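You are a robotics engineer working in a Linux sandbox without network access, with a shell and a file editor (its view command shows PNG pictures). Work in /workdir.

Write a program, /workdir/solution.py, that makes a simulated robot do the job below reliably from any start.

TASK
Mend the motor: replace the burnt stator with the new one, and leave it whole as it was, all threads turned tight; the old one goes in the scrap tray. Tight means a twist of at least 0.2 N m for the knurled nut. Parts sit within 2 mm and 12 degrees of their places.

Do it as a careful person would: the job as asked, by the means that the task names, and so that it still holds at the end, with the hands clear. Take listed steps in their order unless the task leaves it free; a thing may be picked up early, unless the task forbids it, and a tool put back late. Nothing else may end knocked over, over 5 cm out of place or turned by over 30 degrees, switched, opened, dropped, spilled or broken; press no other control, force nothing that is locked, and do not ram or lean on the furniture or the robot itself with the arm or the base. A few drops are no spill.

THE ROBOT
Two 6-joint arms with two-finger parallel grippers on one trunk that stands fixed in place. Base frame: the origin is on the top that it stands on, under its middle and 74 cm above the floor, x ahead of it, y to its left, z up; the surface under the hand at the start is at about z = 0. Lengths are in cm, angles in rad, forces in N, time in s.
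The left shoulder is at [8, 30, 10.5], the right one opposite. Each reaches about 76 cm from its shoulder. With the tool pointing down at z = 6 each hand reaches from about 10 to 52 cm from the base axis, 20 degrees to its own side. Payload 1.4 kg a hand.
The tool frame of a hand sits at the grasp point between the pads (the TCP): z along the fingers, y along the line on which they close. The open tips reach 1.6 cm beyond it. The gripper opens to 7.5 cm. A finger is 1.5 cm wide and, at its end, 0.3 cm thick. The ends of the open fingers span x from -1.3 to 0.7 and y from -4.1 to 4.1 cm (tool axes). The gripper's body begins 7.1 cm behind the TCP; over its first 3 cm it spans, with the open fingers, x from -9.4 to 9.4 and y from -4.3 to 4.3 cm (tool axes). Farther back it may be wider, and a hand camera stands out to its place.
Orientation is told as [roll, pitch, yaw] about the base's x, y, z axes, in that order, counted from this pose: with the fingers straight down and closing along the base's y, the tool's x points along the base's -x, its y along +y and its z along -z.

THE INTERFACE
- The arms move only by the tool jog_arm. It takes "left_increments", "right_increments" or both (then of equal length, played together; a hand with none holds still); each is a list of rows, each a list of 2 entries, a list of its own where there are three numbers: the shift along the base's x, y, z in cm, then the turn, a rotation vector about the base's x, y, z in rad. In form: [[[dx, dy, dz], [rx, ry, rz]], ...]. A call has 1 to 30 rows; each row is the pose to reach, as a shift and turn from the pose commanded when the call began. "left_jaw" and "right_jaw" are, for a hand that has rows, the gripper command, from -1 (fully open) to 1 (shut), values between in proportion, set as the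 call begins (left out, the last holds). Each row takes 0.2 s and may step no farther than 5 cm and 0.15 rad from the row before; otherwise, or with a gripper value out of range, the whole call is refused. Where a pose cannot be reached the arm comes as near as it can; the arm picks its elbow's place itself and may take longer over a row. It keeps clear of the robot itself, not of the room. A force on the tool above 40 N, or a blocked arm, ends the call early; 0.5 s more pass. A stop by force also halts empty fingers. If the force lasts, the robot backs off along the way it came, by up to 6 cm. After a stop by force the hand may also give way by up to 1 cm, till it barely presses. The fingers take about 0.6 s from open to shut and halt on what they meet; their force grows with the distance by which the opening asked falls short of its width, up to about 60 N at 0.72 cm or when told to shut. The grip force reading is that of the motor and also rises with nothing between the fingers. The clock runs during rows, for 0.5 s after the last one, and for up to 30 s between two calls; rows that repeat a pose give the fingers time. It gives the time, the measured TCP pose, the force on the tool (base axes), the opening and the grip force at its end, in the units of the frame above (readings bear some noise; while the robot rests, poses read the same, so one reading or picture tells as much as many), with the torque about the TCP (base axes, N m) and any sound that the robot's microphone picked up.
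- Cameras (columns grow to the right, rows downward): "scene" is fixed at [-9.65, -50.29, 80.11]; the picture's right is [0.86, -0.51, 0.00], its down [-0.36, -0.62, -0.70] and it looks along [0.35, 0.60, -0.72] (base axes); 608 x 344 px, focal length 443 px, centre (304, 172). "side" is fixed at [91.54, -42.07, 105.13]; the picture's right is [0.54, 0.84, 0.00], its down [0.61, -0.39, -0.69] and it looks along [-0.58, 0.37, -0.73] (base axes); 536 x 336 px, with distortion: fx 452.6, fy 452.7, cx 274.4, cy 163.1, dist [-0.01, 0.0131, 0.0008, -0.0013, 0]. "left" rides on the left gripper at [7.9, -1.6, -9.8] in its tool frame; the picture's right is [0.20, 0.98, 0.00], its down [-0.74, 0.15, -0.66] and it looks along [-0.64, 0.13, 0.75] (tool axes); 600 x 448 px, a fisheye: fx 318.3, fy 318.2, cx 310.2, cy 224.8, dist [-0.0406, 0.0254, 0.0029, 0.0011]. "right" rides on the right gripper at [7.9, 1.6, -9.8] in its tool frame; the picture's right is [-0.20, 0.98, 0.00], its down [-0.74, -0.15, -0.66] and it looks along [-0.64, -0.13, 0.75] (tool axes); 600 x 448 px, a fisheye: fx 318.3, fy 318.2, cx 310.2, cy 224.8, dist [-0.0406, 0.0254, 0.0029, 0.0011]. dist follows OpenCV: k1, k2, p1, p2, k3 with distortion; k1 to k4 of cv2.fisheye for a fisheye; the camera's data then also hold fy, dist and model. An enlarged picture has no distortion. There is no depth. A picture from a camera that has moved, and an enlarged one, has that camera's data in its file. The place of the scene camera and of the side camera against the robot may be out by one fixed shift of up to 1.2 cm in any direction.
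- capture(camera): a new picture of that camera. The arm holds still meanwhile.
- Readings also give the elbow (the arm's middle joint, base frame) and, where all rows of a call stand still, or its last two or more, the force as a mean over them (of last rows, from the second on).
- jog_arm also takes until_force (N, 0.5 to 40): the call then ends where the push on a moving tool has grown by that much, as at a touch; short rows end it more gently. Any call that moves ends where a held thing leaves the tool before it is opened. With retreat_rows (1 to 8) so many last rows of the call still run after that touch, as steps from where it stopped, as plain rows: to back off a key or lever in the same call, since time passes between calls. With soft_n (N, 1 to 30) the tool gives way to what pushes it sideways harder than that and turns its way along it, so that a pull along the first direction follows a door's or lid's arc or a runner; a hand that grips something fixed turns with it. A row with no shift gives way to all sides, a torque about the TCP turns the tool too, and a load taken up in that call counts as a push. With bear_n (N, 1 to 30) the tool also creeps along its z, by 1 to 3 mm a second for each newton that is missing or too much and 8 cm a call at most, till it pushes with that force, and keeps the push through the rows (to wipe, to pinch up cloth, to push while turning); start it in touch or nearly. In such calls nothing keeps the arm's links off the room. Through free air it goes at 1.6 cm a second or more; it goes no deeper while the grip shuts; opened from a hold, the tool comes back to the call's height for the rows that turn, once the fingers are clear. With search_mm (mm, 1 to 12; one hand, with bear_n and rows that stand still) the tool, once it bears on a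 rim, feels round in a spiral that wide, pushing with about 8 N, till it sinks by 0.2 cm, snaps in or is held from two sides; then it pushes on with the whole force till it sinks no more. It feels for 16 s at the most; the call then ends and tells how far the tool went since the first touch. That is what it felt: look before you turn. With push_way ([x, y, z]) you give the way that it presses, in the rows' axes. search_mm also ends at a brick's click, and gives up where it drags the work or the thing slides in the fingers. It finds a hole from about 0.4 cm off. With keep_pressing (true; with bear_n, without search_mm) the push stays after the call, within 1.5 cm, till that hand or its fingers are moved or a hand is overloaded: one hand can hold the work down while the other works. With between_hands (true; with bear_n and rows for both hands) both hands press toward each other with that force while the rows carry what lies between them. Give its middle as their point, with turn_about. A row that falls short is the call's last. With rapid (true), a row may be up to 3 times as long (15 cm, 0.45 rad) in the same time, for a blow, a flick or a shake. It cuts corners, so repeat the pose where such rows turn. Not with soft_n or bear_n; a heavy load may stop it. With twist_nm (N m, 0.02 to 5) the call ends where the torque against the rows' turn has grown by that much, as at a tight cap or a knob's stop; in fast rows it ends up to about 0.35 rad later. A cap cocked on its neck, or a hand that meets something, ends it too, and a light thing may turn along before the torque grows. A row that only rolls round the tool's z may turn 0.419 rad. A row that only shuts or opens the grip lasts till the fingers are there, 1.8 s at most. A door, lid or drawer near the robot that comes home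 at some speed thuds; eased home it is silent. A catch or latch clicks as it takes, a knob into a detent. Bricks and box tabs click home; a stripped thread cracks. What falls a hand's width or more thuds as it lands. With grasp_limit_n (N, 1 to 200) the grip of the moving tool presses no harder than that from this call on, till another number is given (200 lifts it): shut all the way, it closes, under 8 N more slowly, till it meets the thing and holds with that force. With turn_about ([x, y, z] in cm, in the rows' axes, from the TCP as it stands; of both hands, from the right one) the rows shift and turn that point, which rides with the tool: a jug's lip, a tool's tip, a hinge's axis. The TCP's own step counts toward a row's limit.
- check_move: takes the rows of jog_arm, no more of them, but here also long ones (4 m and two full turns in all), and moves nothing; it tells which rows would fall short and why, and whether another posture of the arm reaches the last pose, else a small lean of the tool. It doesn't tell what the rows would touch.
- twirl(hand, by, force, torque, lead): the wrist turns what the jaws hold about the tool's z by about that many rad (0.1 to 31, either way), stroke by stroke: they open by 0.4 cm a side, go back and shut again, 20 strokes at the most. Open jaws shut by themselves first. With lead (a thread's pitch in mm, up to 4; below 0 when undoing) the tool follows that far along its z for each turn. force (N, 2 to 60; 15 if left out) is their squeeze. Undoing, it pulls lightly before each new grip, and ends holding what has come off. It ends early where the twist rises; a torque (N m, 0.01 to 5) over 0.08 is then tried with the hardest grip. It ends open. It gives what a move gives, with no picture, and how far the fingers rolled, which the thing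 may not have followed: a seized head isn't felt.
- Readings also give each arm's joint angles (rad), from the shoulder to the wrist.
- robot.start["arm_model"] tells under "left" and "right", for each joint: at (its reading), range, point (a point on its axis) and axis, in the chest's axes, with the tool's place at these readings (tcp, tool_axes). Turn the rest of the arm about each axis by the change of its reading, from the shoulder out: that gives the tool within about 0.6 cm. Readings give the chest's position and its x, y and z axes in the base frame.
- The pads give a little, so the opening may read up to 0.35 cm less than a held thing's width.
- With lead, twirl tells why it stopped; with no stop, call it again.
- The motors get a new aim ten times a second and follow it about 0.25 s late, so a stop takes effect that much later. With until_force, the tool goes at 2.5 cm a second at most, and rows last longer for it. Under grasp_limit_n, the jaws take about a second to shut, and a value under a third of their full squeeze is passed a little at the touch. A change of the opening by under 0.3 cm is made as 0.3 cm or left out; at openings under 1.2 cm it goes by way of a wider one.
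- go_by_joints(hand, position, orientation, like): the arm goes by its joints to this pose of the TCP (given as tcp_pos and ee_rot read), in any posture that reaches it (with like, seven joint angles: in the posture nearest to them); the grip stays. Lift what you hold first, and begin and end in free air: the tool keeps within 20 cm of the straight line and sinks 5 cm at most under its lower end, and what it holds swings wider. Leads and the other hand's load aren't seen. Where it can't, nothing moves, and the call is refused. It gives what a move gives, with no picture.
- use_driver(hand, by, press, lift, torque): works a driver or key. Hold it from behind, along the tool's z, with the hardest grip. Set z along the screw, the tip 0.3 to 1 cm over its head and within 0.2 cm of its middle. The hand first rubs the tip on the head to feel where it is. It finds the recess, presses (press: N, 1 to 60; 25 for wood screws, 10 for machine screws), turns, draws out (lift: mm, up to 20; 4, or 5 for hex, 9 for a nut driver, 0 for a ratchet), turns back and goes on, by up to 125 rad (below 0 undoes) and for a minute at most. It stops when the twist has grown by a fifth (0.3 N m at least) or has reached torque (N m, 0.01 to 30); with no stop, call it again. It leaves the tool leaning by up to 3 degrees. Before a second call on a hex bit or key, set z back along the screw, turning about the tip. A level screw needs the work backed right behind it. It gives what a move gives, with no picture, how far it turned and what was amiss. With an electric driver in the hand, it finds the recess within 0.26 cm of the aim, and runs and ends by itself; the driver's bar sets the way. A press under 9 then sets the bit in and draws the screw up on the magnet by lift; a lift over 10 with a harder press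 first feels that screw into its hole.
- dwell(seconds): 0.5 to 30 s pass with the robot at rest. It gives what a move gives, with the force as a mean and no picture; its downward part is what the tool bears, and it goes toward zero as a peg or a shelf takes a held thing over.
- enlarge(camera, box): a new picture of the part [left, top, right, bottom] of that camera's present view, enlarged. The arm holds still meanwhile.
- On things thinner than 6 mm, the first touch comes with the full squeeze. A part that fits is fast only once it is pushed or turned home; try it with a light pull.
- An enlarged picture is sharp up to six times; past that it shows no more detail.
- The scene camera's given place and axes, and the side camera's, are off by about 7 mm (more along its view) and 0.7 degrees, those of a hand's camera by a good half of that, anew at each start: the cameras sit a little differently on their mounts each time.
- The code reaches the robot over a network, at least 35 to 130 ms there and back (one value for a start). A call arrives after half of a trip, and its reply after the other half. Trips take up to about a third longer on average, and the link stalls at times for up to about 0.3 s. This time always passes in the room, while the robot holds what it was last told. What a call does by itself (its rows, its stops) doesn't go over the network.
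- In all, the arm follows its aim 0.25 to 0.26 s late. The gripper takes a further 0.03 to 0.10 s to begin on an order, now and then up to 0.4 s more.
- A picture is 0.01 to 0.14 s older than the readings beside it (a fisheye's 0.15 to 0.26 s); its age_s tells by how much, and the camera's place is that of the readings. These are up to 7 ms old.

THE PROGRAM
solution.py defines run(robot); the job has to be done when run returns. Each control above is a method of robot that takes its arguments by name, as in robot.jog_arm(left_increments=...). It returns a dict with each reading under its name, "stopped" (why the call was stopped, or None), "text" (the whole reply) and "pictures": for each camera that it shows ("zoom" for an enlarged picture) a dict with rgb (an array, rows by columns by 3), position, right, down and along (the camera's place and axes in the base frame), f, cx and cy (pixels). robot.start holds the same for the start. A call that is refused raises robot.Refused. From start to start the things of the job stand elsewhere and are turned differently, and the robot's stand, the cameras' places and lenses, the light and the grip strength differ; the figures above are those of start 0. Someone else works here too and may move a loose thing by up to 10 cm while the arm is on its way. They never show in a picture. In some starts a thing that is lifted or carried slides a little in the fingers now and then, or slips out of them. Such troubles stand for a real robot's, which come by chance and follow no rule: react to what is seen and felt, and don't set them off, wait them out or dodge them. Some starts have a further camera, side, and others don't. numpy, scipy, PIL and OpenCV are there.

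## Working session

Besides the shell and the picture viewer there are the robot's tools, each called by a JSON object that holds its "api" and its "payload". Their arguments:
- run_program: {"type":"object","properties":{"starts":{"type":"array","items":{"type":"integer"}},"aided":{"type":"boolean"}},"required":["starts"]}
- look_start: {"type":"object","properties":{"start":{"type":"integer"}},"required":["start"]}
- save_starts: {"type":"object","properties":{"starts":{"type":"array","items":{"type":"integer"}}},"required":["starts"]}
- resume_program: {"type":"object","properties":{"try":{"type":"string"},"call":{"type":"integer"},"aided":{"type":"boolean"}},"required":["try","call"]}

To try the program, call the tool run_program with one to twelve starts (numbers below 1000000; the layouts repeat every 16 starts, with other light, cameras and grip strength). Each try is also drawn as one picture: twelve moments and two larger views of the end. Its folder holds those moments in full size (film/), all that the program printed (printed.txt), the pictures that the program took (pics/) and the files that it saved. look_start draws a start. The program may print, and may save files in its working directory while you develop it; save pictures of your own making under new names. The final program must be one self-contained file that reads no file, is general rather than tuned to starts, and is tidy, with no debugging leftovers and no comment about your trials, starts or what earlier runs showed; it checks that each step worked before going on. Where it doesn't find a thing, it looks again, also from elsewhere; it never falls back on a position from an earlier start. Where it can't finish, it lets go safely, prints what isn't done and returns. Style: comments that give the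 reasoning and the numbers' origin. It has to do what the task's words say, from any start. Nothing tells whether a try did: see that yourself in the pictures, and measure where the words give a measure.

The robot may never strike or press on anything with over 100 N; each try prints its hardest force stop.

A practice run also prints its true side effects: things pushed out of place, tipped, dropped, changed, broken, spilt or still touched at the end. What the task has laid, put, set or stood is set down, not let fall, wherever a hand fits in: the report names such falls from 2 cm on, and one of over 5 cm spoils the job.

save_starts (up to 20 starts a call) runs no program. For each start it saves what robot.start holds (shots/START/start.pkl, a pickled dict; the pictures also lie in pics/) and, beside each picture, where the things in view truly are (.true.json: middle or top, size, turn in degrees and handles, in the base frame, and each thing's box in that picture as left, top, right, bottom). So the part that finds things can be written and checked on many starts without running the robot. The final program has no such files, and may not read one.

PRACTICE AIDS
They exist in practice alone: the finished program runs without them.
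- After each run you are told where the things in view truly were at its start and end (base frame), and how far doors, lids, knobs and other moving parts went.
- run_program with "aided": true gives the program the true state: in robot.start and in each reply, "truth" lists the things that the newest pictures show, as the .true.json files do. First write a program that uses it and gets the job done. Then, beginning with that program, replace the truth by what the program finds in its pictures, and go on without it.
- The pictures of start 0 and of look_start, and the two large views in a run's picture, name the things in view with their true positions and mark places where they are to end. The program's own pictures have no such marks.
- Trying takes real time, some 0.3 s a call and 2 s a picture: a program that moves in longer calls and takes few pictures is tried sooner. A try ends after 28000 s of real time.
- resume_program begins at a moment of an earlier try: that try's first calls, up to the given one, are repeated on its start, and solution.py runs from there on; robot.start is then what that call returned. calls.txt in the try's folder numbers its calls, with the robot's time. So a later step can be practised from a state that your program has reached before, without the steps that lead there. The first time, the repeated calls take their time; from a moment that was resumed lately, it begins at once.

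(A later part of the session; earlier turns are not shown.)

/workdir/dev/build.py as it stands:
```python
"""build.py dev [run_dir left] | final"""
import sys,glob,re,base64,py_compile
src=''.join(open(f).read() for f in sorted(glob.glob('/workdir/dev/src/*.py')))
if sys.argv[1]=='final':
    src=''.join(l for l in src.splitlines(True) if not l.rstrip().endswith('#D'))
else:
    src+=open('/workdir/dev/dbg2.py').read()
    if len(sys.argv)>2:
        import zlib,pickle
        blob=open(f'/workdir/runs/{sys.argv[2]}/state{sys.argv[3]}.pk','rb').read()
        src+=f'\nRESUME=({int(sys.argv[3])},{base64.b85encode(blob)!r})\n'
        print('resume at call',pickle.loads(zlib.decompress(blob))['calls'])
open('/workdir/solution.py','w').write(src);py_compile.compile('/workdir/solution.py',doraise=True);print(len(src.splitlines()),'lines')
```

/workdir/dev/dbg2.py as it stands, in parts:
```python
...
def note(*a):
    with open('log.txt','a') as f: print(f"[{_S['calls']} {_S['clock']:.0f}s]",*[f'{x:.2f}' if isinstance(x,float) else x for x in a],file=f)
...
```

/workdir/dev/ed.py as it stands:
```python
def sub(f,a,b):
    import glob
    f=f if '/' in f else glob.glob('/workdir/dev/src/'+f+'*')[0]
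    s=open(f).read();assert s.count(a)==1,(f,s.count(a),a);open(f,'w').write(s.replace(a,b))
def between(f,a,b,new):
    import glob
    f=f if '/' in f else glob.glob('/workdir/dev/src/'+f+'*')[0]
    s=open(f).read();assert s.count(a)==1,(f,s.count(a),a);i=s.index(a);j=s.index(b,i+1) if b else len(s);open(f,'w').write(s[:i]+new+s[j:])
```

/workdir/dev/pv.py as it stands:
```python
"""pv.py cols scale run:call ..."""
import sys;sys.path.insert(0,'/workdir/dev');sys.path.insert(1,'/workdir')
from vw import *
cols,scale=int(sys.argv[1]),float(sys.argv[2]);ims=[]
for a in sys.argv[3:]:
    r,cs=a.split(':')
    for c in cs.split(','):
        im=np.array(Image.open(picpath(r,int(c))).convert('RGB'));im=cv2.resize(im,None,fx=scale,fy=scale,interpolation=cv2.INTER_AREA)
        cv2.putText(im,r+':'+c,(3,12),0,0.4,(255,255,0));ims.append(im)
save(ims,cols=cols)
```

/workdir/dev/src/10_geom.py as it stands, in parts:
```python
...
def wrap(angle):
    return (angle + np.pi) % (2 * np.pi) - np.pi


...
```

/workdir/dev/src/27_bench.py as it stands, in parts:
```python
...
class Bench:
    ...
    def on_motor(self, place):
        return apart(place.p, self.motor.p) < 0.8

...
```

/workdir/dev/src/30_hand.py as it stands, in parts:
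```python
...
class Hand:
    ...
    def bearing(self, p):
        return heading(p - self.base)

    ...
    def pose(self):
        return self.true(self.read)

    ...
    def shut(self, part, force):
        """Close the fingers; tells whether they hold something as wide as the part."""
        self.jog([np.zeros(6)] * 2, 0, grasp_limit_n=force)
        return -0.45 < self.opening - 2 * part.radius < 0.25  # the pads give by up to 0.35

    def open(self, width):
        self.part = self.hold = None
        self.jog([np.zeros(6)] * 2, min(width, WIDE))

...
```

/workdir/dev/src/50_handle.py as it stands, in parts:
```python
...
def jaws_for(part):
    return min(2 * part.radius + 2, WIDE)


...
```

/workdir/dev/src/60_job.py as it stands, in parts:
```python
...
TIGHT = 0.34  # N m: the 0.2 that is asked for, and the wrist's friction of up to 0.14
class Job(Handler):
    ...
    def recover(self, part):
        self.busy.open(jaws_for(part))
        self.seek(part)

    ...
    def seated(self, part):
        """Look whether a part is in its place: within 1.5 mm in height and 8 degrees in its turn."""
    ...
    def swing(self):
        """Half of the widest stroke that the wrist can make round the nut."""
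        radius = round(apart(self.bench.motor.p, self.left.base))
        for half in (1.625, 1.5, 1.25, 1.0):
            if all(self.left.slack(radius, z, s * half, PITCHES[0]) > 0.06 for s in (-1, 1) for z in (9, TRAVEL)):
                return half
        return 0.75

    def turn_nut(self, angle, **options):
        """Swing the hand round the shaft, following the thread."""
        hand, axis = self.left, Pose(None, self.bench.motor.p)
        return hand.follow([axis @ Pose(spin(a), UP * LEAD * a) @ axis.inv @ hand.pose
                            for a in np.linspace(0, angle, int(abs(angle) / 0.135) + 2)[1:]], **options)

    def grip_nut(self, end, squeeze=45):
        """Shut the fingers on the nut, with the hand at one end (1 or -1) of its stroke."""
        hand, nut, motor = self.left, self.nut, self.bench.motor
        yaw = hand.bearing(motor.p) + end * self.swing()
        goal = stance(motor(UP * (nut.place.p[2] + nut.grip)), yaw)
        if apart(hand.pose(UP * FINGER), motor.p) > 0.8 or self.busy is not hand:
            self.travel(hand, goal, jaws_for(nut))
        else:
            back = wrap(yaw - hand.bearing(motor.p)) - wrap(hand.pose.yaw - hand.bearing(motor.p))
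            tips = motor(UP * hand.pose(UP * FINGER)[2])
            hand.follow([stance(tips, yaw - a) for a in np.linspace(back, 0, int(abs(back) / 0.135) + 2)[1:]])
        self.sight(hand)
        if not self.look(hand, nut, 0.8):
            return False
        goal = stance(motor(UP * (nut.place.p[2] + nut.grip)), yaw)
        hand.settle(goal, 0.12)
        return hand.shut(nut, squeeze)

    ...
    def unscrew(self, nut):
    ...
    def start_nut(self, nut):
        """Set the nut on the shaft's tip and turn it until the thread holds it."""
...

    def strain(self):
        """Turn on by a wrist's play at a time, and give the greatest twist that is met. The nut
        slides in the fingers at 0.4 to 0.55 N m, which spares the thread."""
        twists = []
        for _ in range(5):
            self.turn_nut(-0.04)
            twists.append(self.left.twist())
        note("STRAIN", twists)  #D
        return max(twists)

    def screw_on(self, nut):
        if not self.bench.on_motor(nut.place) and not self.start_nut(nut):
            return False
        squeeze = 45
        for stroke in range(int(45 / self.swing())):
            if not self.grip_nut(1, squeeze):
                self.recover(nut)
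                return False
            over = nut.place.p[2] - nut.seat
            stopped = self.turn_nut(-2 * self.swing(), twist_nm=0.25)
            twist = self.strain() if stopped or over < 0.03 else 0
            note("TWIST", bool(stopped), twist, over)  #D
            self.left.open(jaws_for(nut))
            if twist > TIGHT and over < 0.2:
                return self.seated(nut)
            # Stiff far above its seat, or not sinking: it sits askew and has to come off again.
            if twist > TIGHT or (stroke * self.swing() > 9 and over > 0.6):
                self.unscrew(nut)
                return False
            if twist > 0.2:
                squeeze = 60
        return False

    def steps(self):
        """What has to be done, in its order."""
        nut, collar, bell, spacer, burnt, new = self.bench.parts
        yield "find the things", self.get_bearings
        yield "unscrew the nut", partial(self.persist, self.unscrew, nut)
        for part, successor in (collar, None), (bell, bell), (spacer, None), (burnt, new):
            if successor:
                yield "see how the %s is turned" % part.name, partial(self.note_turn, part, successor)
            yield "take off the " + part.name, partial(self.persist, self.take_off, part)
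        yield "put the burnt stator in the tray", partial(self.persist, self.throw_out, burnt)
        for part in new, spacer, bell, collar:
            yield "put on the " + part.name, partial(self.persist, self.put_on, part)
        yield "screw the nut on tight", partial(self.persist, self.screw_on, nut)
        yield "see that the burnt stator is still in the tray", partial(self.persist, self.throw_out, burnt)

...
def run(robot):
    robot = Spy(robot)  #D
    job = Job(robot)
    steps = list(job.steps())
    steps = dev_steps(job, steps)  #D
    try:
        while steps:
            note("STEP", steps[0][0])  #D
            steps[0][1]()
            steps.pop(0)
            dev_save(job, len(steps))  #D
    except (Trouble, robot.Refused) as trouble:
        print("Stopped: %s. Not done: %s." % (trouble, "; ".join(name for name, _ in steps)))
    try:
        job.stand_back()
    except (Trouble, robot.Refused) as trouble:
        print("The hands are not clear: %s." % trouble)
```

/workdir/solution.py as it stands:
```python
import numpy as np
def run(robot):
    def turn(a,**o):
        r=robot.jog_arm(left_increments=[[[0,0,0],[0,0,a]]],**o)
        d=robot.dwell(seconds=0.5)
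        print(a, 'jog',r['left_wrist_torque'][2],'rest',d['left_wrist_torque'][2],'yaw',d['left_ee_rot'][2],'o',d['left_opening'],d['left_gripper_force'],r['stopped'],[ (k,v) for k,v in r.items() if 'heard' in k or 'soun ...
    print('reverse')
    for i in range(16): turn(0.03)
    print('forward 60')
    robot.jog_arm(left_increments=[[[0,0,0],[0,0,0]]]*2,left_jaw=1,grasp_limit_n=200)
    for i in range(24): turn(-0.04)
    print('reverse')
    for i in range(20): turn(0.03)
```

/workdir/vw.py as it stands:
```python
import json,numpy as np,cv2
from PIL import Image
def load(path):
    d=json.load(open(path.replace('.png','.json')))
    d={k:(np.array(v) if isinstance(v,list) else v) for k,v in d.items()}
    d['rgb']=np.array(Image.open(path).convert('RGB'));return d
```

{"api": "resume_program", "payload": {"try": "014_start5", "call": 746, "aided": true}}

```text
start 5: the program ran to its end; ended at 1000 s after 121 calls; force stops 0; side effects: mend nut is still touched; picture: runs/015_start5/film.png
truly, at the start (base frame, cm): new stator middle [37.3, 4.8, 1.1], turned 90.0 degrees; brass spacer middle [36.0, 18.0, 7.0], turned -90.0 degrees; purple rotor bell middle [36.0, 18.0, 6.1], turned -90.0 degrees; red collar middle [36.0, 18.0, 8.7], turned -90.0 degrees; knurled nut middle [36.0, 18.0, 9.8], turned -90.0 degrees; burnt stator middle [36.0, 18.0, 5.4], turned -90.0 degrees; mend scrap top [37.9, -10.3, 0.4], turned -8.0 degrees; leaflet middle [56.2, 24.2, 13.3], turned -91.0 degrees; scrap tray middle [37.9, -10.3, 1.1], turned -8.0 degrees
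truly, at the end (base frame, cm): new stator middle [36.0, 18.0, 5.4], turned -89.0 degrees; brass spacer middle [36.0, 18.0, 7.0], turned -91.0 degrees; purple rotor bell middle [36.0, 18.0, 6.1], turned -92.0 degrees; red collar middle [36.0, 18.0, 8.7], turned -93.0 degrees; knurled nut middle [36.0, 18.0, 9.8], turned 78.0 degrees; burnt stator middle [37.7, -10.5, 1.5], turned -120.0 degrees; mend scrap top [37.9, -10.3, 0.4], turned -8.0 degrees; leaflet middle [56.2, 24.2, 13.3], turned -91.0 degrees; scrap tray middle [37.9, -10.3, 1.1], turned -8.0 degrees
ne []
0.03 jog -0.13 rest -0.14 yaw 1.337 o 2.58 40.2 None []
forward 60
-0.04 jog 0.07 rest 0.08 yaw 1.325 o 2.58 59.1 None []
-0.04 jog 0.09 rest 0.1 yaw 1.288 o 2.58 59.4 None []
-0.04 jog 0.06 rest 0.08 yaw 1.242 o 2.58 59.1 None []
-0.04 jog 0.11 rest 0.12 yaw 1.21 o 2.58 59.4 None []
-0.04 jog 0.17 rest 0.16 yaw 1.173 o 2.58 58.8 None []
-0.04 jog 0.22 rest 0.2 yaw 1.133 o 2.58 59.2 None []
-0.04 jog 0.21 rest 0.25 yaw 1.098 o 2.58 59.3 None []
-0.04 jog 0.35 rest 0.27 yaw 1.059 o 2.58 58.8 None []
-0.04 jog 0.35 rest 0.31 yaw 1.026 o 2.58 59.3 None []
-0.04 jog 0.45 rest 0.34 yaw 0.991 o 2.58 58.9 None []
-0.04 jog 0.43 rest 0.37 yaw 0.955 o 2.58 59.2 None []
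-0.04 jog 0.5 rest 0.41 yaw 0.918 o 2.58 59.1 None []
-0.04 jog 0.5 rest 0.45 yaw 0.885 o 2.58 59.7 None []
-0.04 jog 0.63 rest 0.49 yaw 0.848 o 2.58 59.0 None []
-0.04 jog 0.64 rest 0.5 yaw 0.812 o 2.58 59.6 None []
-0.04 jog 0.64 rest 0.61 yaw 0.777 o 2.58 60.1 None []
-0.04 jog 0.71 rest 0.6 yaw 0.738 o 2.58 59.9 None []
-0.04 jog 0.75 rest 0.64 yaw 0.704 o 2.58 59.6 None []
-0.04 jog 0.81 rest 0.6 yaw 0.665 o 2.58 59.9 None []
-0.04 jog 0.71 rest 0.6 yaw 0.625 o 2.58 60.2 None []
-0.04 jog 0.71 rest 0.62 yaw 0.581 o 2.62 60.0 None []
-0.04 jog 0.62 rest 0.56 yaw 0.544 o 2.62 60.5 None []
-0.04 jog 0.65 rest 0.56 yaw 0.497 o 2.62 60.5 None []
-0.04 jog 0.58 rest 0.5 yaw 0.459 o 2.62 59.8 None []
reverse
0.03 jog 0.23 rest 0.26 yaw 0.457 o 2.62 59.8 None []
0.03 jog 0.07 rest 0.07 yaw 0.459 o 2.62 60.4 None []
0.03 jog -0.08 rest -0.11 yaw 0.462 o 2.62 60.1 None []
0.03 jog -0.31 rest -0.31 yaw 0.471 o 2.62 60.5 None []
0.03 jog -0.5 rest -0.41 yaw 0.499 o 2.62 59.5 None []
0.03 jog -0.4 rest -0.32 yaw 0.525 o 2.62 60.1 None []
0.03 jog -0.4 rest -0.32 yaw 0.557 o 2.62 60.0 None []
0.03 jog -0.3 rest -0.26 yaw 0.593 o 2.62 59.6 None []
0.03 jog -0.28 rest -0.26 yaw 0.623 o 2.58 60.2 None []
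0.03 jog -0.21 rest -0.18 yaw 0.661 o 2.58 59.2 None []
0.03 jog -0.38 rest -0.22 yaw 0.689 o 2.58 58.8 None []
0.03 jog -0.31 rest -0.27 yaw 0.715 o 2.58 58.8 None []
0.03 jog -0.3 rest -0.28 yaw 0.744 o 2.55 58.2 None []
0.03 jog -0.41 rest -0.36 yaw 0.765 o 2.55 58.4 None []
0.03 jog -0.48 rest -0.38 yaw 0.789 o 2.55 57.8 None []
0.03 jog -0.59 rest -0.47 yaw 0.815 o 2.55 58.0 None []
0.03 jog -0.61 rest -0.49 yaw 0.84 o 2.58 58.2 None []
0.03 jog -0.62 rest -0.53 yaw 0.873 o 2.58 57.9 None []
0.03 jog -0.66 rest -0.5 yaw 0.906 o 2.58 58.4 None []
0.03 jog -0.46 rest -0.46 yaw 0.941 o 2.58 58.2 None []
```

```bash
cd /workdir; head -18 runs/015_start5/printed.txt
```

```text
reverse
0.03 jog 0.15 rest 0.13 yaw 0.92 o 2.58 40.1 None []
0.03 jog -0.09 rest -0.06 yaw 0.923 o 2.58 40.6 None []
0.03 jog -0.24 rest -0.23 yaw 0.934 o 2.58 40.2 None []
0.03 jog -0.31 rest -0.25 yaw 0.958 o 2.58 40.4 None []
0.03 jog -0.38 rest -0.29 yaw 0.983 o 2.58 40.3 None []
0.03 jog -0.36 rest -0.33 yaw 1.014 o 2.58 40.3 None []
0.03 jog -0.37 rest -0.28 yaw 1.046 o 2.58 40.3 None []
0.03 jog -0.31 rest -0.22 yaw 1.079 o 2.58 40.2 None []
0.03 jog -0.26 rest -0.21 yaw 1.108 o 2.58 39.5 None []
0.03 jog -0.24 rest -0.21 yaw 1.14 o 2.58 40.3 None []
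0.03 jog -0.19 rest -0.16 yaw 1.173 o 2.58 40.5 None []
0.03 jog -0.15 rest -0.15 yaw 1.213 o 2.58 40.4 None []
0.03 jog -0.15 rest -0.14 yaw 1.241 o 2.58 40.1 None []
0.03 jog -0.17 rest -0.13 yaw 1.274 o 2.58 39.5 None []
0.03 jog -0.15 rest -0.12 yaw 1.307 o 2.58 40.8 None []
0.03 jog -0.13 rest -0.14 yaw 1.337 o 2.58 40.2 None []
forward 60
```

```bash
cd /workdir/dev; cat ed.py; cat > /tmp/e.py <<'EOF'
from ed import *
between('60','    def strain(self):','    def steps(self):','''    def strain(self):
        """Turn on in small steps with the hardest grip, and give the greatest twist that is met.
        On its seat the nut's twist grows by 0.04 N m a step; it is taken to twice what is asked for."""
        hand, twists = self.left, [0.0]
        hand.shut(self.nut, 60)
        while (twists[-1] < TIGHT + 0.12 and len(twists) < 14
               and wrap(hand.pose.yaw - hand.bearing(self.bench.motor.p)) > -self.swing()):
            self.turn_nut(-0.04)
            twists.append(hand.twist())
        note("STRAIN", twists)  #D
        return max(twists)

    def screw_on(self, nut):
        if not self.bench.on_motor(nut.place) and not self.start_nut(nut):
            return False
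        for stroke in range(int(45 / self.swing())):
            if not self.grip_nut(1):
                self.recover(nut)
                return False
            over = nut.place.p[2] - nut.seat
            # When it looks seated, half of the wrist's range is kept for the tightening.
            last = over < 0.03
            stopped = self.turn_nut(-self.swing() * (1 if last else 2), twist_nm=0.25)
            twist = self.strain() if stopped or last else 0
            note("TWIST", bool(stopped), twist, over)  #D
            self.left.open(jaws_for(nut))
            if twist > TIGHT + 0.04 and over < 0.2:
                return self.seated(nut)
            # Stiff far above its seat, or not sinking: it sits askew and has to come off again.
            if over > 0.2 and twist > TIGHT or over > 0.6 and stroke * self.swing() > 9:
                self.unscrew(nut)
                return False
        return False

''')
sub('60','def grip_nut(self, end, squeeze=45):','def grip_nut(self, end):')
sub('60','''        return hand.shut(nut, squeeze)''','''        # At 45 N the fingers slide on the nut at about 0.4 N m, which spares the thread.
        return hand.shut(nut, 45)''')
EOF
python3 - <<'EOF'
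import sys;sys.path.insert(0,'/workdir/dev');exec(open('/tmp/e.py').read())
EOF
python3 build.py dev; grep -n "def strain" -B3 -A3 src/60_job.py; grep -n "def steps" -B4 src/60_job.py
```

```text
def sub(f,a,b):
    import glob
    f=f if '/' in f else glob.glob('/workdir/dev/src/'+f+'*')[0]
    s=open(f).read();assert s.count(a)==1,(f,s.count(a),a);open(f,'w').write(s.replace(a,b))
def between(f,a,b,new):
    import glob
    f=f if '/' in f else glob.glob('/workdir/dev/src/'+f+'*')[0]
    s=open(f).read();assert s.count(a)==1,(f,s.count(a),a);i=s.index(a);j=s.index(b,i+1) if b else len(s);open(f,'w').write(s[:i]+new+s[j:])
1679 lines
221-        self.park(hand, wanted)
222-        return False
223-
224:    def strain(self):
225-        """Turn on in small steps with the hardest grip, and give the greatest twist that is met.
226-        On its seat the nut's twist grows by 0.04 N m a step; it is taken to twice what is asked for."""
227-        hand, twists = self.left, [0.0]
254-                self.unscrew(nut)
255-                return False
256-        return False
257-
258:    def steps(self):
```

```bash
cd /workdir/dev; python3 - <<'EOF'
from ed import *
sub('60','''    except (Trouble, robot.Refused) as trouble:
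        print("Stopped''','''    except Exception as trouble:  # whatever has stopped the work, the hands still have to let go
        note(__import__("traceback").format_exc())  #D
        print("Stopped''')
sub('60','''    except (Trouble, robot.Refused) as trouble:
        print("The hands''','''    except (Trouble, robot.Refused) as trouble:
        print("The hands''')
EOF
python3 build.py dev
cat > sm.sh <<'EOF'
#!/bin/bash
# sm.sh RUN : short summary of each start
for d in /workdir/runs/$1_start*; do echo "== $(basename $d) $(cat $d/printed.txt | cut -c1-150)"; grep -E "SLIPPED|SEEK|FAILED|STRAIN|heard|Error" $d/log.txt | sed 's/  */ /g; s/\[("left joints.*heard/heard/' | grep -v "^\[2[0-9] .*SEEK new" | cut -c1-130; done
EOF
chmod +x sm.sh
```

```text
1680 lines
```

{"api": "run_program", "payload": {"starts": [208,209,210,211,212,213,214,215,216,217,218,219], "aided": true}}

```text
start 208: the program ran to its end; ended at 362 s after 227 calls; force stops 0; side effects: none; picture: runs/016_start208/film.png
truly, at the start (base frame, cm): new stator middle [37.6, -2.0, 1.1], turned -40.0 degrees; brass spacer middle [31.0, 13.0, 7.0], turned -90.0 degrees; purple rotor bell middle [31.0, 13.0, 6.1], turned -90.0 degrees; red collar middle [31.0, 13.0, 8.7], turned -90.0 degrees; knurled nut middle [31.0, 13.0, 9.8], turned -90.0 degrees; burnt stator middle [31.0, 13.0, 5.4], turned -90.0 degrees; mend scrap top [20.3, -16.9, 0.4], turned -101.0 degrees; leaflet middle [54.0, 15.5, 13.3], turned -86.0 degrees; scrap tray middle [20.3, -16.9, 1.1], turned -101.0 degrees
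truly, at the end (base frame, cm): new stator middle [37.6, -2.0, 1.1], turned -40.0 degrees; purple rotor bell middle [31.0, 13.0, 6.2], turned -90.0 degrees; red collar middle [-7.3, 2.3, 1.3], turned 24.0 degrees; knurled nut middle [33.8, 26.1, 0.7], turned -85.0 degrees; burnt stator middle [31.0, 13.0, 5.4], turned -90.0 degrees; mend scrap top [20.3, -16.9, 0.4], turned -101.0 degrees; scrap tray middle [20.3, -16.9, 1.1], turned -101.0 degrees; leaflet middle [54.0, 15.5, 13.3], turned -86.0 degrees
Stopped: the collar is not to be found. Not done: take off the collar; see how the bell is turned; take off the bell; take off the spacer; see how the burnt stator is turned; take off the burnt stator; put the burnt stator in the tray; put on the new stator; put on the spacer; put on the bell; put on the collar; screw the nut on tight; see that the burnt stator is still in the tray.

start 209: the program ran to its end; ended at 962 s after 878 calls; force stops 0; side effects: none; picture: runs/016_start209/film.png
truly, at the start (base frame, cm): new stator middle [35.5, 25.0, 1.1], turned -179.0 degrees; brass spacer middle [31.0, 13.0, 7.0], turned -90.0 degrees; purple rotor bell middle [31.0, 13.0, 6.1], turned -90.0 degrees; red collar middle [31.0, 13.0, 8.7], turned -90.0 degrees; knurled nut middle [31.0, 13.0, 9.8], turned -90.0 degrees; burnt stator middle [31.0, 13.0, 5.4], turned -90.0 degrees; mend scrap top [27.8, -15.6, 0.4], turned 2.0 degrees; scrap tray middle [27.8, -15.6, 1.1], turned 2.0 degrees; leaflet middle [56.0, 10.4, 13.3], turned -91.0 degrees
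truly, at the end (base frame, cm): new stator middle [31.0, 13.0, 5.4], turned -91.0 degrees; brass spacer middle [31.0, 13.0, 7.0], turned -91.0 degrees; purple rotor bell middle [31.0, 13.0, 6.1], turned -94.0 degrees; red collar middle [31.0, 13.0, 8.7], turned -95.0 degrees; knurled nut middle [31.0, 13.0, 9.8], turned -27.0 degrees; burnt stator middle [28.2, -15.8, 1.5], turned -149.0 degrees; mend scrap top [27.8, -15.6, 0.4], turned 2.0 degrees; scrap tray middle [27.8, -15.6, 1.1], turned 2.0 degrees

start 210: the program ran to its end; ended at 930 s after 737 calls; force stops 0; side effects: none; picture: runs/016_start210/film.png
truly, at the start (base frame, cm): new stator middle [37.8, 5.7, 1.1], turned -178.0 degrees; brass spacer middle [36.0, 18.0, 7.0], turned -90.0 degrees; purple rotor bell middle [36.0, 18.0, 6.1], turned -90.0 degrees; red collar middle [36.0, 18.0, 8.7], turned -90.0 degrees; knurled nut middle [36.0, 18.0, 9.8], turned -90.0 degrees; burnt stator middle [36.0, 18.0, 5.4], turned -90.0 degrees; mend scrap top [35.7, -16.4, 0.4], turned -79.0 degrees; leaflet middle [57.1, 33.0, 13.3], turned -93.0 degrees; scrap tray middle [35.7, -16.4, 1.1], turned -79.0 degrees
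truly, at the end (base frame, cm): new stator middle [36.0, 18.0, 5.4], turned -91.0 degrees; brass spacer middle [36.0, 18.0, 7.0], turned -93.0 degrees; purple rotor bell middle [36.0, 18.0, 6.1], turned -94.0 degrees; red collar middle [36.0, 18.0, 8.7], turned -97.0 degrees; knurled nut middle [36.0, 18.0, 9.8], turned 73.0 degrees; burnt stator middle [35.7, -16.5, 1.5], turned -151.0 degrees; mend scrap top [35.7, -16.4, 0.4], turned -79.0 degrees; scrap tray middle [35.7, -16.4, 1.1], turned -79.0 degrees; leaflet middle [57.1, 33.0, 13.3], turned -93.0 degrees

start 211: the program ran to its end; ended at 905 s after 805 calls; force stops 0; side effects: none; picture: runs/016_start211/film.png
truly, at the start (base frame, cm): new stator middle [44.8, 28.4, 1.1], turned -99.0 degrees; brass spacer middle [36.0, 18.0, 7.0], turned -90.0 degrees; purple rotor bell middle [36.0, 18.0, 6.1], turned -90.0 degrees; red collar middle [36.0, 18.0, 8.7], turned -90.0 degrees; knurled nut middle [36.0, 18.0, 9.8], turned -90.0 degrees; burnt stator middle [36.0, 18.0, 5.4], turned -90.0 degrees; mend scrap top [28.9, -17.6, 0.4], turned -77.0 degrees; scrap tray middle [28.9, -17.6, 1.1], turned -77.0 degrees; leaflet middle [61.2, 24.4, 13.3], turned -90.0 degrees
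truly, at the end (base frame, cm): new stator middle [36.0, 18.0, 5.4], turned -90.0 degrees; brass spacer middle [36.0, 18.0, 7.0], turned -91.0 degrees; purple rotor bell middle [36.0, 18.0, 6.1], turned -95.0 degrees; red collar middle [36.0, 18.0, 8.7], turned 101.0 degrees; knurled nut middle [36.0, 18.0, 9.8], turned -42.0 degrees; burnt stator middle [28.9, -18.0, 1.5], turned -149.0 degrees; mend scrap top [28.9, -17.6, 0.4], turned -77.0 degrees; scrap tray middle [28.9, -17.6, 1.1], turned -77.0 degrees; leaflet middle [61.2, 24.4, 13.3], turned -90.0 degrees

start 212: the program ran to its end; ended at 887 s after 757 calls; force stops 0; side effects: none; picture: runs/016_start212/film.png
truly, at the start (base frame, cm): new stator middle [38.2, -4.9, 1.1], turned 112.0 degrees; brass spacer middle [31.0, 13.0, 7.0], turned -90.0 degrees; purple rotor bell middle [31.0, 13.0, 6.1], turned -90.0 degrees; red collar middle [31.0, 13.0, 8.7], turned -90.0 degrees; knurled nut middle [31.0, 13.0, 9.8], turned -90.0 degrees; burnt stator middle [31.0, 13.0, 5.4], turned -90.0 degrees; mend scrap top [21.8, -10.7, 0.4], turned -73.0 degrees; leaflet middle [54.8, 9.5, 13.3], turned -85.0 degrees; scrap tray middle [21.8, -10.7, 1.1], turned -73.0 degrees
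truly, at the end (base frame, cm): new stator middle [31.0, 13.0, 5.4], turned -91.0 degrees; brass spacer middle [31.0, 13.0, 7.0], turned -92.0 degrees; purple rotor bell middle [31.0, 13.0, 6.1], turned -92.0 degrees; red collar middle [31.0, 13.0, 8.7], turned -93.0 degrees; knurled nut middle [31.0, 13.0, 9.8], turned 72.0 degrees; burnt stator middle [22.0, -10.8, 1.5], turned -120.0 degrees; mend scrap top [21.8, -10.7, 0.4], turned -73.0 degrees; scrap tray middle [21.8, -10.7, 1.1], turned -73.0 degrees

start 213: the program ran to its end; ended at 880 s after 722 calls; force stops 0; side effects: none; picture: runs/016_start213/film.png
truly, at the start (base frame, cm): new stator middle [37.3, 4.8, 1.1], turned 90.0 degrees; brass spacer middle [36.0, 18.0, 7.0], turned -90.0 degrees; purple rotor bell middle [36.0, 18.0, 6.1], turned -90.0 degrees; red collar middle [36.0, 18.0, 8.7], turned -90.0 degrees; knurled nut middle [36.0, 18.0, 9.8], turned -90.0 degrees; burnt stator middle [36.0, 18.0, 5.4], turned -90.0 degrees; mend scrap top [37.9, -10.3, 0.4], turned -8.0 degrees; leaflet middle [56.2, 24.2, 13.3], turned -91.0 degrees; scrap tray middle [37.9, -10.3, 1.1], turned -8.0 degrees
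truly, at the end (base frame, cm): new stator middle [36.0, 18.0, 5.4], turned -91.0 degrees; brass spacer middle [36.0, 18.0, 7.0], turned -91.0 degrees; purple rotor bell middle [36.0, 18.0, 6.1], turned -92.0 degrees; red collar middle [36.0, 18.0, 8.7], turned -102.0 degrees; knurled nut middle [36.0, 18.0, 9.8], turned 77.0 degrees; burnt stator middle [37.8, -10.6, 1.5], turned -120.0 degrees; mend scrap top [37.9, -10.3, 0.4], turned -8.0 degrees; leaflet middle [56.2, 24.2, 13.3], turned -91.0 degrees; scrap tray middle [37.9, -10.3, 1.1], turned -8.0 degrees

start 214: the program ran to its end; ended at 882 s after 749 calls; force stops 0; side effects: none; picture: runs/016_start214/film.png
truly, at the start (base frame, cm): new stator middle [45.3, 12.4, 1.1], turned 69.0 degrees; brass spacer middle [36.0, 18.0, 7.0], turned -90.0 degrees; purple rotor bell middle [36.0, 18.0, 6.1], turned -90.0 degrees; red collar middle [36.0, 18.0, 8.7], turned -90.0 degrees; knurled nut middle [36.0, 18.0, 9.8], turned -90.0 degrees; burnt stator middle [36.0, 18.0, 5.4], turned -90.0 degrees; mend scrap top [41.1, -7.0, 0.4], turned 162.0 degrees; leaflet middle [60.9, 23.0, 13.3], turned -90.0 degrees; scrap tray middle [41.1, -7.0, 1.1], turned 162.0 degrees
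truly, at the end (base frame, cm): new stator middle [36.0, 18.0, 5.4], turned -90.0 degrees; brass spacer middle [36.0, 18.0, 7.0], turned -91.0 degrees; purple rotor bell middle [36.0, 18.0, 6.1], turned -93.0 degrees; red collar middle [36.0, 18.0, 8.7], turned -94.0 degrees; knurled nut middle [36.0, 18.0, 9.8], turned 77.0 degrees; burnt stator middle [40.4, -8.1, 1.5], turned -150.0 degrees; mend scrap top [41.1, -7.0, 0.4], turned 162.0 degrees; scrap tray middle [41.1, -7.0, 1.1], turned 162.0 degrees; leaflet middle [60.9, 23.0, 13.3], turned -90.0 degrees

start 215: the program ran to its end; ended at 912 s after 773 calls; force stops 0; side effects: none; picture: runs/016_start215/film.png
truly, at the start (base frame, cm): new stator middle [28.0, -3.6, 1.1], turned 121.0 degrees; purple rotor bell middle [36.0, 8.0, 6.1], turned -90.0 degrees; red collar middle [36.0, 8.0, 8.7], turned -90.0 degrees; knurled nut middle [36.0, 8.0, 9.8], turned -90.0 degrees; burnt stator middle [36.0, 8.0, 5.4], turned -90.0 degrees; mend scrap top [37.9, -26.4, 0.4], turned -70.0 degrees; scrap tray middle [37.9, -26.4, 1.1], turned -70.0 degrees; leaflet middle [54.0, 21.8, 13.3], turned -89.0 degrees
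truly, at the end (base frame, cm): new stator middle [36.0, 8.0, 5.4], turned -91.0 degrees; brass spacer middle [36.0, 8.0, 7.0], turned -92.0 degrees; purple rotor bell middle [36.0, 8.0, 6.1], turned -93.0 degrees; red collar middle [36.0, 8.0, 8.7], turned -94.0 degrees; knurled nut middle [36.0, 8.0, 9.8], turned 82.0 degrees; burnt stator middle [38.1, -26.6, 1.5], turned 180.0 degrees; mend scrap top [37.9, -26.4, 0.4], turned -70.0 degrees; scrap tray middle [37.9, -26.4, 1.1], turned -70.0 degrees; leaflet middle [54.0, 21.8, 13.3], turned -89.0 degrees

start 216: the program ran to its end; ended at 943 s after 780 calls; force stops 0; side effects: none; picture: runs/016_start216/film.png
truly, at the start (base frame, cm): new stator middle [21.4, -9.5, 1.1], turned 140.0 degrees; purple rotor bell middle [26.0, 8.0, 6.1], turned -90.0 degrees; red collar middle [26.0, 8.0, 8.7], turned -90.0 degrees; knurled nut middle [26.0, 8.0, 9.8], turned -90.0 degrees; mend scrap top [37.5, -23.7, 0.4], turned -110.0 degrees; scrap tray middle [37.5, -23.7, 1.1], turned -110.0 degrees; leaflet middle [49.3, 13.6, 13.3], turned -97.0 degrees
truly, at the end (base frame, cm): new stator middle [26.0, 8.0, 5.4], turned -90.0 degrees; brass spacer middle [26.0, 8.0, 7.0], turned -91.0 degrees; purple rotor bell middle [26.0, 8.0, 6.1], turned -93.0 degrees; red collar middle [26.0, 8.0, 8.7], turned -92.0 degrees; knurled nut middle [26.0, 8.0, 9.8], turned 86.0 degrees; burnt stator middle [37.3, -23.9, 1.5], turned 150.0 degrees; mend scrap top [37.5, -23.7, 0.4], turned -110.0 degrees; scrap tray middle [37.5, -23.7, 1.1], turned -110.0 degrees; leaflet middle [49.3, 13.6, 13.3], turned -97.0 degrees

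start 217: the program ran to its end; ended at 516 s after 429 calls; force stops 0; side effects: none; picture: runs/016_start217/film.png
truly, at the start (base frame, cm): new stator middle [20.8, 5.6, 1.1], turned -82.0 degrees; brass spacer middle [31.0, 13.0, 7.0], turned -90.0 degrees; purple rotor bell middle [31.0, 13.0, 6.1], turned -90.0 degrees; red collar middle [31.0, 13.0, 8.7], turned -90.0 degrees; knurled nut middle [31.0, 13.0, 9.8], turned -90.0 degrees; burnt stator middle [31.0, 13.0, 5.4], turned -90.0 degrees; mend scrap top [30.6, -9.0, 0.4], turned -125.0 degrees; leaflet middle [55.6, 20.4, 13.3], turned -89.0 degrees; scrap tray middle [30.6, -9.0, 1.1], turned -125.0 degrees
truly, at the end (base frame, cm): new stator middle [31.0, 13.0, 5.4], turned -90.0 degrees; brass spacer middle [18.5, 29.8, 0.5], turned -55.0 degrees; purple rotor bell middle [29.7, 42.3, 2.2], turned -28.0 degrees; red collar middle [34.0, 34.4, 0.5], turned -59.0 degrees; knurled nut middle [33.9, 26.4, 0.7], turned -83.0 degrees; burnt stator middle [30.9, -9.3, 1.5], turned 151.0 degrees; mend scrap top [30.6, -9.0, 0.4], turned -125.0 degrees; scrap tray middle [30.6, -9.0, 1.1], turned -125.0 degrees; leaflet middle [55.6, 20.4, 13.3], turned -89.0 degrees
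Stopped: the spacer lies where no hand gets at it. Not done: put on the spacer; put on the bell; put on the collar; screw the nut on tight; see that the burnt stator is still in the tray.

start 218: the program ran to its end; ended at 912 s after 759 calls; force stops 0; side effects: none; picture: runs/016_start218/film.png
truly, at the start (base frame, cm): new stator middle [23.1, -1.2, 1.1], turned -91.0 degrees; brass spacer middle [26.0, 13.0, 7.0], turned -90.0 degrees; purple rotor bell middle [26.0, 13.0, 6.1], turned -90.0 degrees; red collar middle [26.0, 13.0, 8.7], turned -90.0 degrees; knurled nut middle [26.0, 13.0, 9.8], turned -90.0 degrees; burnt stator middle [26.0, 13.0, 5.4], turned -90.0 degrees; mend scrap top [31.6, -22.5, 0.4], turned -98.0 degrees; scrap tray middle [31.6, -22.5, 1.1], turned -98.0 degrees; leaflet middle [46.6, 26.0, 13.3], turned -85.0 degrees
truly, at the end (base frame, cm): new stator middle [26.0, 13.0, 5.4], turned -90.0 degrees; brass spacer middle [26.0, 13.0, 7.0], turned -96.0 degrees; purple rotor bell middle [26.0, 13.0, 6.1], turned -97.0 degrees; red collar middle [26.0, 13.0, 8.7], turned -89.0 degrees; knurled nut middle [26.0, 13.0, 9.8], turned 95.0 degrees; burnt stator middle [31.7, -22.9, 1.5], turned -180.0 degrees; mend scrap top [31.6, -22.5, 0.4], turned -98.0 degrees; scrap tray middle [31.6, -22.5, 1.1], turned -98.0 degrees; leaflet middle [46.6, 26.0, 13.3], turned -85.0 degrees

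start 219: the program ran to its end; ended at 914 s after 739 calls; force stops 0; side effects: none; picture: runs/016_start219/film.png
truly, at the start (base frame, cm): new stator middle [23.8, 9.5, 1.1], turned -47.0 degrees; brass spacer middle [36.0, 18.0, 7.0], turned -90.0 degrees; purple rotor bell middle [36.0, 18.0, 6.1], turned -90.0 degrees; red collar middle [36.0, 18.0, 8.7], turned -90.0 degrees; knurled nut middle [36.0, 18.0, 9.8], turned -90.0 degrees; burnt stator middle [36.0, 18.0, 5.4], turned -90.0 degrees; mend scrap top [42.7, -17.0, 0.4], turned -112.0 degrees; scrap tray middle [42.7, -17.0, 1.1], turned -112.0 degrees; leaflet middle [55.9, 36.4, 13.3], turned -84.0 degrees
truly, at the end (base frame, cm): new stator middle [36.0, 18.0, 5.4], turned -89.0 degrees; brass spacer middle [36.0, 18.0, 7.0], turned -92.0 degrees; purple rotor bell middle [36.1, 18.0, 6.1], turned -94.0 degrees; red collar middle [36.0, 18.0, 8.7], turned -96.0 degrees; knurled nut middle [36.0, 18.0, 9.8], turned 71.0 degrees; burnt stator middle [42.6, -17.2, 1.5], turned 179.0 degrees; mend scrap top [42.7, -17.0, 0.4], turned -112.0 degrees; leaflet middle [55.9, 36.4, 13.3], turned -84.0 degrees; scrap tray middle [42.7, -17.0, 1.1], turned -112.0 degrees
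```

```bash
cd /workdir; dev/sm.sh 016; sed -n '/STEP take off the collar/,/SEEK/p' runs/016_start208/log.txt | sed 's/  */ /g; s/\[("left joints.*heard/heard/; s/\[("left joints.*//' | cut -c1-220
```

```text
== 016_start208 Stopped: the collar is not to be found. Not done: take off the collar; see how the bell is turned; take off the bell; take off the spacer; see how the
[172 270s] SEEK collar [31.19 13.28 8.29]
== 016_start209 
[868 946s] STRAIN [0.0, 0.16, 0.33, 0.36, 0.38, 0.41, 0.44, 0.44, 0.47]
== 016_start210 
[693 876s] STRAIN [0.0, 0.22, 0.28, 0.3]
[726 912s] STRAIN [0.0, 0.15, 0.21, 0.22, 0.24, 0.25, 0.3, 0.34, 0.36, 0.43, 0.42, 0.49]
== 016_start211 
[762 859s] STRAIN [0.0, 0.1, 0.06, 0.08, 0.14, 0.09, 0.15, 0.12, 0.16, 0.18, 0.26, 0.27, 0.28, 0.36]
[795 891s] STRAIN [0.0, 0.14, 0.26, 0.29, 0.23, 0.2, 0.23, 0.27, 0.32, 0.34, 0.44, 0.44, 0.49]
== 016_start212 
[747 870s] STRAIN [0.0, 0.25, 0.31, 0.37, 0.39, 0.46]
== 016_start213 
[712 863s] STRAIN [0.0, 0.2, 0.27, 0.34, 0.34, 0.44, 0.49]
== 016_start214 
[739 865s] STRAIN [0.0, 0.22, 0.28, 0.36, 0.36, 0.43, 0.45, 0.46]
== 016_start215 
[744 875s] STRAIN [0.0, 0.14, 0.22, 0.33]
[763 896s] STRAIN [0.0, 0.17, 0.4, 0.44, 0.45, 0.49]
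== 016_start216 
[209 318s] SLIPPED bell slipped out of the fingers
[210 320s] SEEK bell [14.1 3.89 4.67]
[359 493s] SLIPPED new stator slipped out of the fingers
[360 494s] SEEK new stator [19.68 -4.32 6.61]
[498 598s] SLIPPED bell slipped out of the fingers
[499 600s] SEEK bell [17.12 8.23 11.62]
[770 925s] STRAIN [0.0, 0.18, 0.35, 0.37, 0.41, 0.49]
== 016_start217 Stopped: the spacer lies where no hand gets at it. Not done: put on the spacer; put on the bell; put on the collar; screw the nut on tight; see that t
[419 504s] SEEK spacer [27.91 28.19 -0.03]
== 016_start218 
[173 276s] SEEK collar [25.88 12.32 8.27]
[412 510s] SEEK spacer [14.25 0.2 0.33]
[719 869s] STRAIN [0.0, 0.19, 0.27, 0.34, 0.33, 0.34, 0.31, 0.29, 0.23, 0.2, 0.13, 0.21, 0.26, 0.34]
[748 896s] STRAIN [0.0, 0.17, 0.25, 0.21, 0.18, 0.25, 0.29, 0.36, 0.38, 0.5]
== 016_start219 
[728 898s] STRAIN [0.0, 0.11, 0.16, 0.18, 0.2, 0.24, 0.35, 0.3, 0.34, 0.43, 0.42, 0.49]
[154 253s] STEP take off the collar
[154 253s] PICK collar left (5, 0.17) [31.23 13.14 8.3 ]
[155 255s] jog l 7 [ 0. 0. 10.24] tips [34.08 25.73 12.37] yaw 0 lag [0.05 0.25 0.59] F [-1.3, 1.1, -3.1] T [-0.08, -0.04, 0.02] o 4.40 
[156 257s] jog l 6 [ -2.7 -12.37 0.03] tips [31.33 13.72 12.82] yaw -30 lag [-0.02 -0.31 0.17] F [-3.9, 1.6, -2.8] T [-0.08, -0.01, 0.03] o 4.71 
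[157 258s] jog l 1 [-0.07 -0.57 -0.42] tips [31.2 13.26 12.46] yaw -31 lag [ 0.01 -0.43 0.1 ] F [-3.6, 3.6, -1.7] T [0.01, -0.05, 0.0] o 4.71 
[158 258s] sight 0.99 [-0.23 0.16 0.09] [ 0.59 0.28 -0.21]
[159 258s] look collar 0.82 [31.26 13.19 8.4 ] [179.6 0.89] | true [31.0, 13.0] z8.35 y-64.0 t0
[160 259s] jog l 3 [ 0.22 -0.22 -2.05] tips [31.36 13.03 10.73] yaw -31 lag [-0.14 -0.26 -0.13] F [1.4, -0.5, 1.8] T [0.04, 0.01, -0.03] o 4.71 
[161 260s] jog l 1 [-0.09 0.16 -0.23] tips [31.23 13.09 10.49] yaw -31 lag [-0.11 -0.16 -0.12] F [-2.7, 1.6, -0.3] T [-0.05, 0.0, -0.01] o 4.71 
[162 260s] look collar 0.83 [31.19 13.28 8.29] [179.6 0.35] | true [31.0, 13.0] z8.35 y-64.0 t0
[163 262s] jog l 3 [-0.09 0.19 -1.92] tips [31.22 13.19 8.75] yaw -30 lag [-0.19 -0.06 -0.29] F [0.9, -1.4, 2.3] T [0.07, 0.04, -0.08] o 4.71 
[164 262s] jog l 1 [-0.03 0.09 -0.21] tips [31.15 13.18 8.58] yaw -30 lag [-0.15 0.04 -0.33] F [1.9, -1.0, 3.5] T [0.06, -0.12, -0.01] o 4.71 
[165 263s] jog l 1 [ 0.04 0.1 -0.04] tips [31.18 13.22 8.58] yaw -30 lag [-0.14 0.1 -0.38] F [1.1, 0.0, 3.5] T [0.05, -0.01, -0.01] o 4.71 
[166 266s] jog l 2 [0. 0. 0.] tips [31.2 13.31 8.6 ] yaw -30 lag [-0.16 0. -0.4 ] F [0.0, -1.7, 2.5] T [0.46, -0.17, -0.01] o 0.73 
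[167 267s] jog l 2 [0. 0. 0.] tips [30.82 12.63 8.7 ] yaw -30 lag [ 0.19 0.64 -0.5 ] F [0.3, -0.9, 3.1] T [0.02, 0.06, 0.02] o 4.62 
[167 267s] PICK collar left (5, 0.17) [31.19 13.28 8.29]
[168 268s] jog l 3 [ 0. -0. 3.7] tips [30.84 13.09 11.78] yaw -30 lag [0.17 0.22 0.12] F [-3.3, 0.9, -1.6] T [-0.09, 0.01, 0.03] o 4.62 
[169 269s] jog l 1 [-0.02 -0.42 0.62] tips [30.97 12.85 12.18] yaw -30 lag [0.03 0.02 0.34] F [-4.2, 1.5, -2.8] T [0.02, -0.06, 0.05] o 4.62 
[170 270s] jog l 2 [0.2 0.4 0.22] tips [31.12 13.06 12.47] yaw -30 lag [0.09 0.23 0.27] F [-1.0, 0.6, -0.7] T [-0.02, -0.01, 0.0] o 4.62 
[171 270s] sight 1.00 [-0.03 -0.21 -0.13] [ 0.18 0.38 -0.24]
[172 270s] look collar 0.00 [31.23 13.17 8.32] [179.6 0.39] | true [-7.3, 2.3] z0.85 y24.0 t90
[172 270s] SEEK collar [31.19 13.28 8.29]
```

```bash
cd /workdir; sed -n '/STEP take off the collar/,/STEP see/p' runs/016_start218/log.txt | sed 's/  */ /g; s/\[("left joints.*heard/heard/; s/\[("left joints.*//' | cut -c1-200 | sed -n '9,32p'; for r in 208 218; do grep -n -E "^ *16[0-9] |^17[0-5] " runs/016_start$r/calls.txt | tr '\n' ';'; ls runs/016_start$r/pics | grep png | sed -n '28,44p' | tr '\n' ' '; done; grep -n "def picpath" -A8 vw.py dev/*.py | head -20
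```

```text
[173 276s] look collar 0.31 [25.86 12.27 8.78] [179.98 0.59] | true [26.0, 13.0] z8.35 y-90.0 t0
[173 276s] SEEK collar [25.88 12.32 8.27]
[174 277s] jog l 2 [0. 0. 2.08] tips [25.76 12.32 11.94] yaw -30 lag [ 0.2 -0.04 0.27] F [-0.8, 3.1, -3.5] T [-0.05, -0.04, -0.05] o 4.45 
[175 278s] jog l 1 [0.11 0.03 0.46] tips [25.82 12.25 12.48] yaw -30 lag [0.26 0.06 0.2 ] F [-1.1, 1.9, -2.8] T [-0.08, -0.03, -0.01] o 4.45 
[177 278s] look collar 0.33 [32.67 9.85 0.22] [179.98 0.43] | true [26.0, 13.0] z8.35 y-90.0 t0
[178 278s] look collar 0.15 [ 37.81 -20.77 -0.04] [179.98 0.32] | true [26.0, 13.0] z8.35 y-90.0 t0
[179 280s] jog l 3 [ 0.04 0.03 -0.11] tips [26.01 12.51 12.53] yaw -41 lag [ 0.09 -0.21 0.04] F [0.7, 1.0, 1.0] T [0.01, 0.01, 0.1] o 7.49 
[180 280s] sight 0.87 [ 0.21 -0.02 0.02] [0.05 0.23 0.28]
[181 280s] look collar 0.85 [25.89 12.35 8.36] [179.98 0.3 ] | true [26.0, 13.0] z8.35 y-90.0 t0
[181 280s] PICK collar left (5, 0.17) [25.89 12.35 8.36]
[182 282s] jog l 3 [-0.38 -0.24 -0.13] tips [25.86 12. 12.52] yaw -31 lag [ 0.09 0.06 -0.07] F [1.3, -0.2, 0.5] T [-0.03, 0.01, -0.08] o 4.56 
[183 282s] sight 1.00 [-0.02 -0.01 0. ] [-0.04 0.03 -0.39]
[184 282s] look collar 0.83 [25.88 12.33 8.37] [179.98 0.35] | true [26.0, 13.0] z8.35 y-90.0 t0
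[185 284s] jog l 3 [ 0.07 0.3 -2.02] tips [25.85 12.23 10.35] yaw -30 lag [0.16 0.13 0.08] F [0.5, -2.5, 1.2] T [0.0, 0.05, 0.0] o 4.56 
[186 284s] look collar 0.87 [25.89 12.44 8.46] [179.98 0.29] | true [26.0, 13.0] z8.35 y-90.0 t0
[187 286s] jog l 3 [ 0.04 0.16 -1.61] tips [25.92 12.29 8.93] yaw -30 lag [ 0.14 0.23 -0.11] F [0.7, -2.0, 1.7] T [0.0, 0.09, -0.01] o 4.56 
[188 286s] jog l 1 [-0.02 0.14 -0.22] tips [25.93 12.39 8.81] yaw -30 lag [ 0.11 0.27 -0.21] F [0.0, -2.3, 2.4] T [-0.01, 0.02, 0.03] o 4.56 
[189 287s] jog l 1 [-0.03 0.04 -0.1 ] tips [25.83 12.55 8.53] yaw -30 lag [ 0.18 0.16 -0.03] F [0.6, -1.3, 0.9] T [-0.02, 0.09, 0.01] o 4.56 
[190 288s] jog l 1 [ 0.07 -0.11 0.18] tips [25.82 12.53 8.54] yaw -30 lag [0.26 0.07 0.15] F [-1.9, 1.3, -2.8] T [-0.06, 0.0, 0.02] o 4.56 
[191 289s] jog l 1 [ 0.08 -0.09 0.17] tips [25.81 12.51 8.55] yaw -30 lag [0.34 0. 0.31] F [-0.9, 0.5, -1.5] T [-0.02, 0.01, 0.02] o 4.56 
[192 290s] jog l 2 [0. 0. 0.] tips [25.81 12.48 8.57] yaw -30 lag [0.33 0.02 0.29] F [-0.9, 0.5, -0.1] T [0.01, 0.03, 0.02] o 2.43 
[193 292s] jog l 7 [ 0. -0. 3.83] tips [25.82 12.5 12.26] yaw -30 lag [0.33 0.01 0.43] F [-1.3, 0.8, -3.3] T [-0.08, -0.04, 0.0] o 2.43 
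[194 292s] inspect collar 0.81 [-0.14 -0.01 0.16] [ 0.21 -0.22 -0.04] [26.05 12.38 11.97] | true [26.0, 13.0] z11.95 y-90.0 t0
[194 292s] SET collar left [28. 34. 0.]
160:160 259.4 s jog_arm;161:161 260.1 s jog_arm;162:162 260.2 s enlarge;163:163 261.7 s jog_arm;164:164 262.5 s jog_arm;165:165 263.3 s jog_arm;166:166 265.8 s jog_arm;167:167 267.0 s jog_arm;168:168 268.1 s jog_arm;169:169 268.9 s jog_arm;170:170 269.9 s jog_arm;171:171 269.9 s capture;172:172 270.0 s enlarge;173:173 270.3 s capture;174:174 270.4 s enlarge;175:175 270.7 s enlarge;085_left.png 086_zoom.png 098_left.png 099_zoom.png 110_left.png 111_zoom.png 122_left.png 123_zoom.png 132_left.png 133_zoom.png 144_left.png 145_zoom.png 156_left.png 157_zoom.png 166_left.png 167_zoom.png 182_zoom.png 160:160 263.7 s jog_arm;161:161 264.5 s jog_arm;162:162 265.3 s jog_arm;163:163 266.1 s jog_arm;164:164 267.3 s jog_arm;165:165 268.5 s jog_arm;166:166 268.6 s enlarge;167:167 271.0 s jog_arm;168:168 273.0 s jog_arm;169:169 273.1 s capture;170:170 273.2 s enlarge;171:171 274.8 s jog_arm;172:172 275.6 s jog_arm;173:173 275.7 s enlarge;174:174 276.9 s jog_arm;175:175 277.7 s jog_arm;095_left.png 096_zoom.png 107_left.png 108_zoom.png 120_left.png 121_zoom.png 134_left.png 135_zoom.png 147_left.png 148_zoom.png 158_left.png 159_zoom.png 171_left.png 172_zoom.png 181_left.png 182_zoom.png 197_zoom.png dev/vw.py:22:def picpath(run,call):
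dev/vw.py-23-    run=run if '/' in run else '/workdir/runs/'+run
dev/vw.py-24-    calls=[int(l.split()[0]) for l in open(run+'/calls.txt') if l.split() and l.split()[-1] in('capture','enlarge')]
dev/vw.py-25-    pics=sorted((p for p in glob.glob(run+'/pics/*.png') if not os.path.basename(p).startswith('000')),key=lambda p:int(os.path.basename(p).split('_')[0]))
dev/vw.py-26-    if len(calls)!=len(pics): calls=calls[len(calls)-len(pics):]
dev/vw.py-27-    return pics[calls.index(call)]
```

```bash
cd /workdir/dev; python3 pv.py 3 0.7 016_start208:162,171,172 016_start218:170,173,186; python3 -c "
from PIL import Image;print(Image.open('/workdir/pics/a.png').size)"
```

```text
(1260, 840)
```

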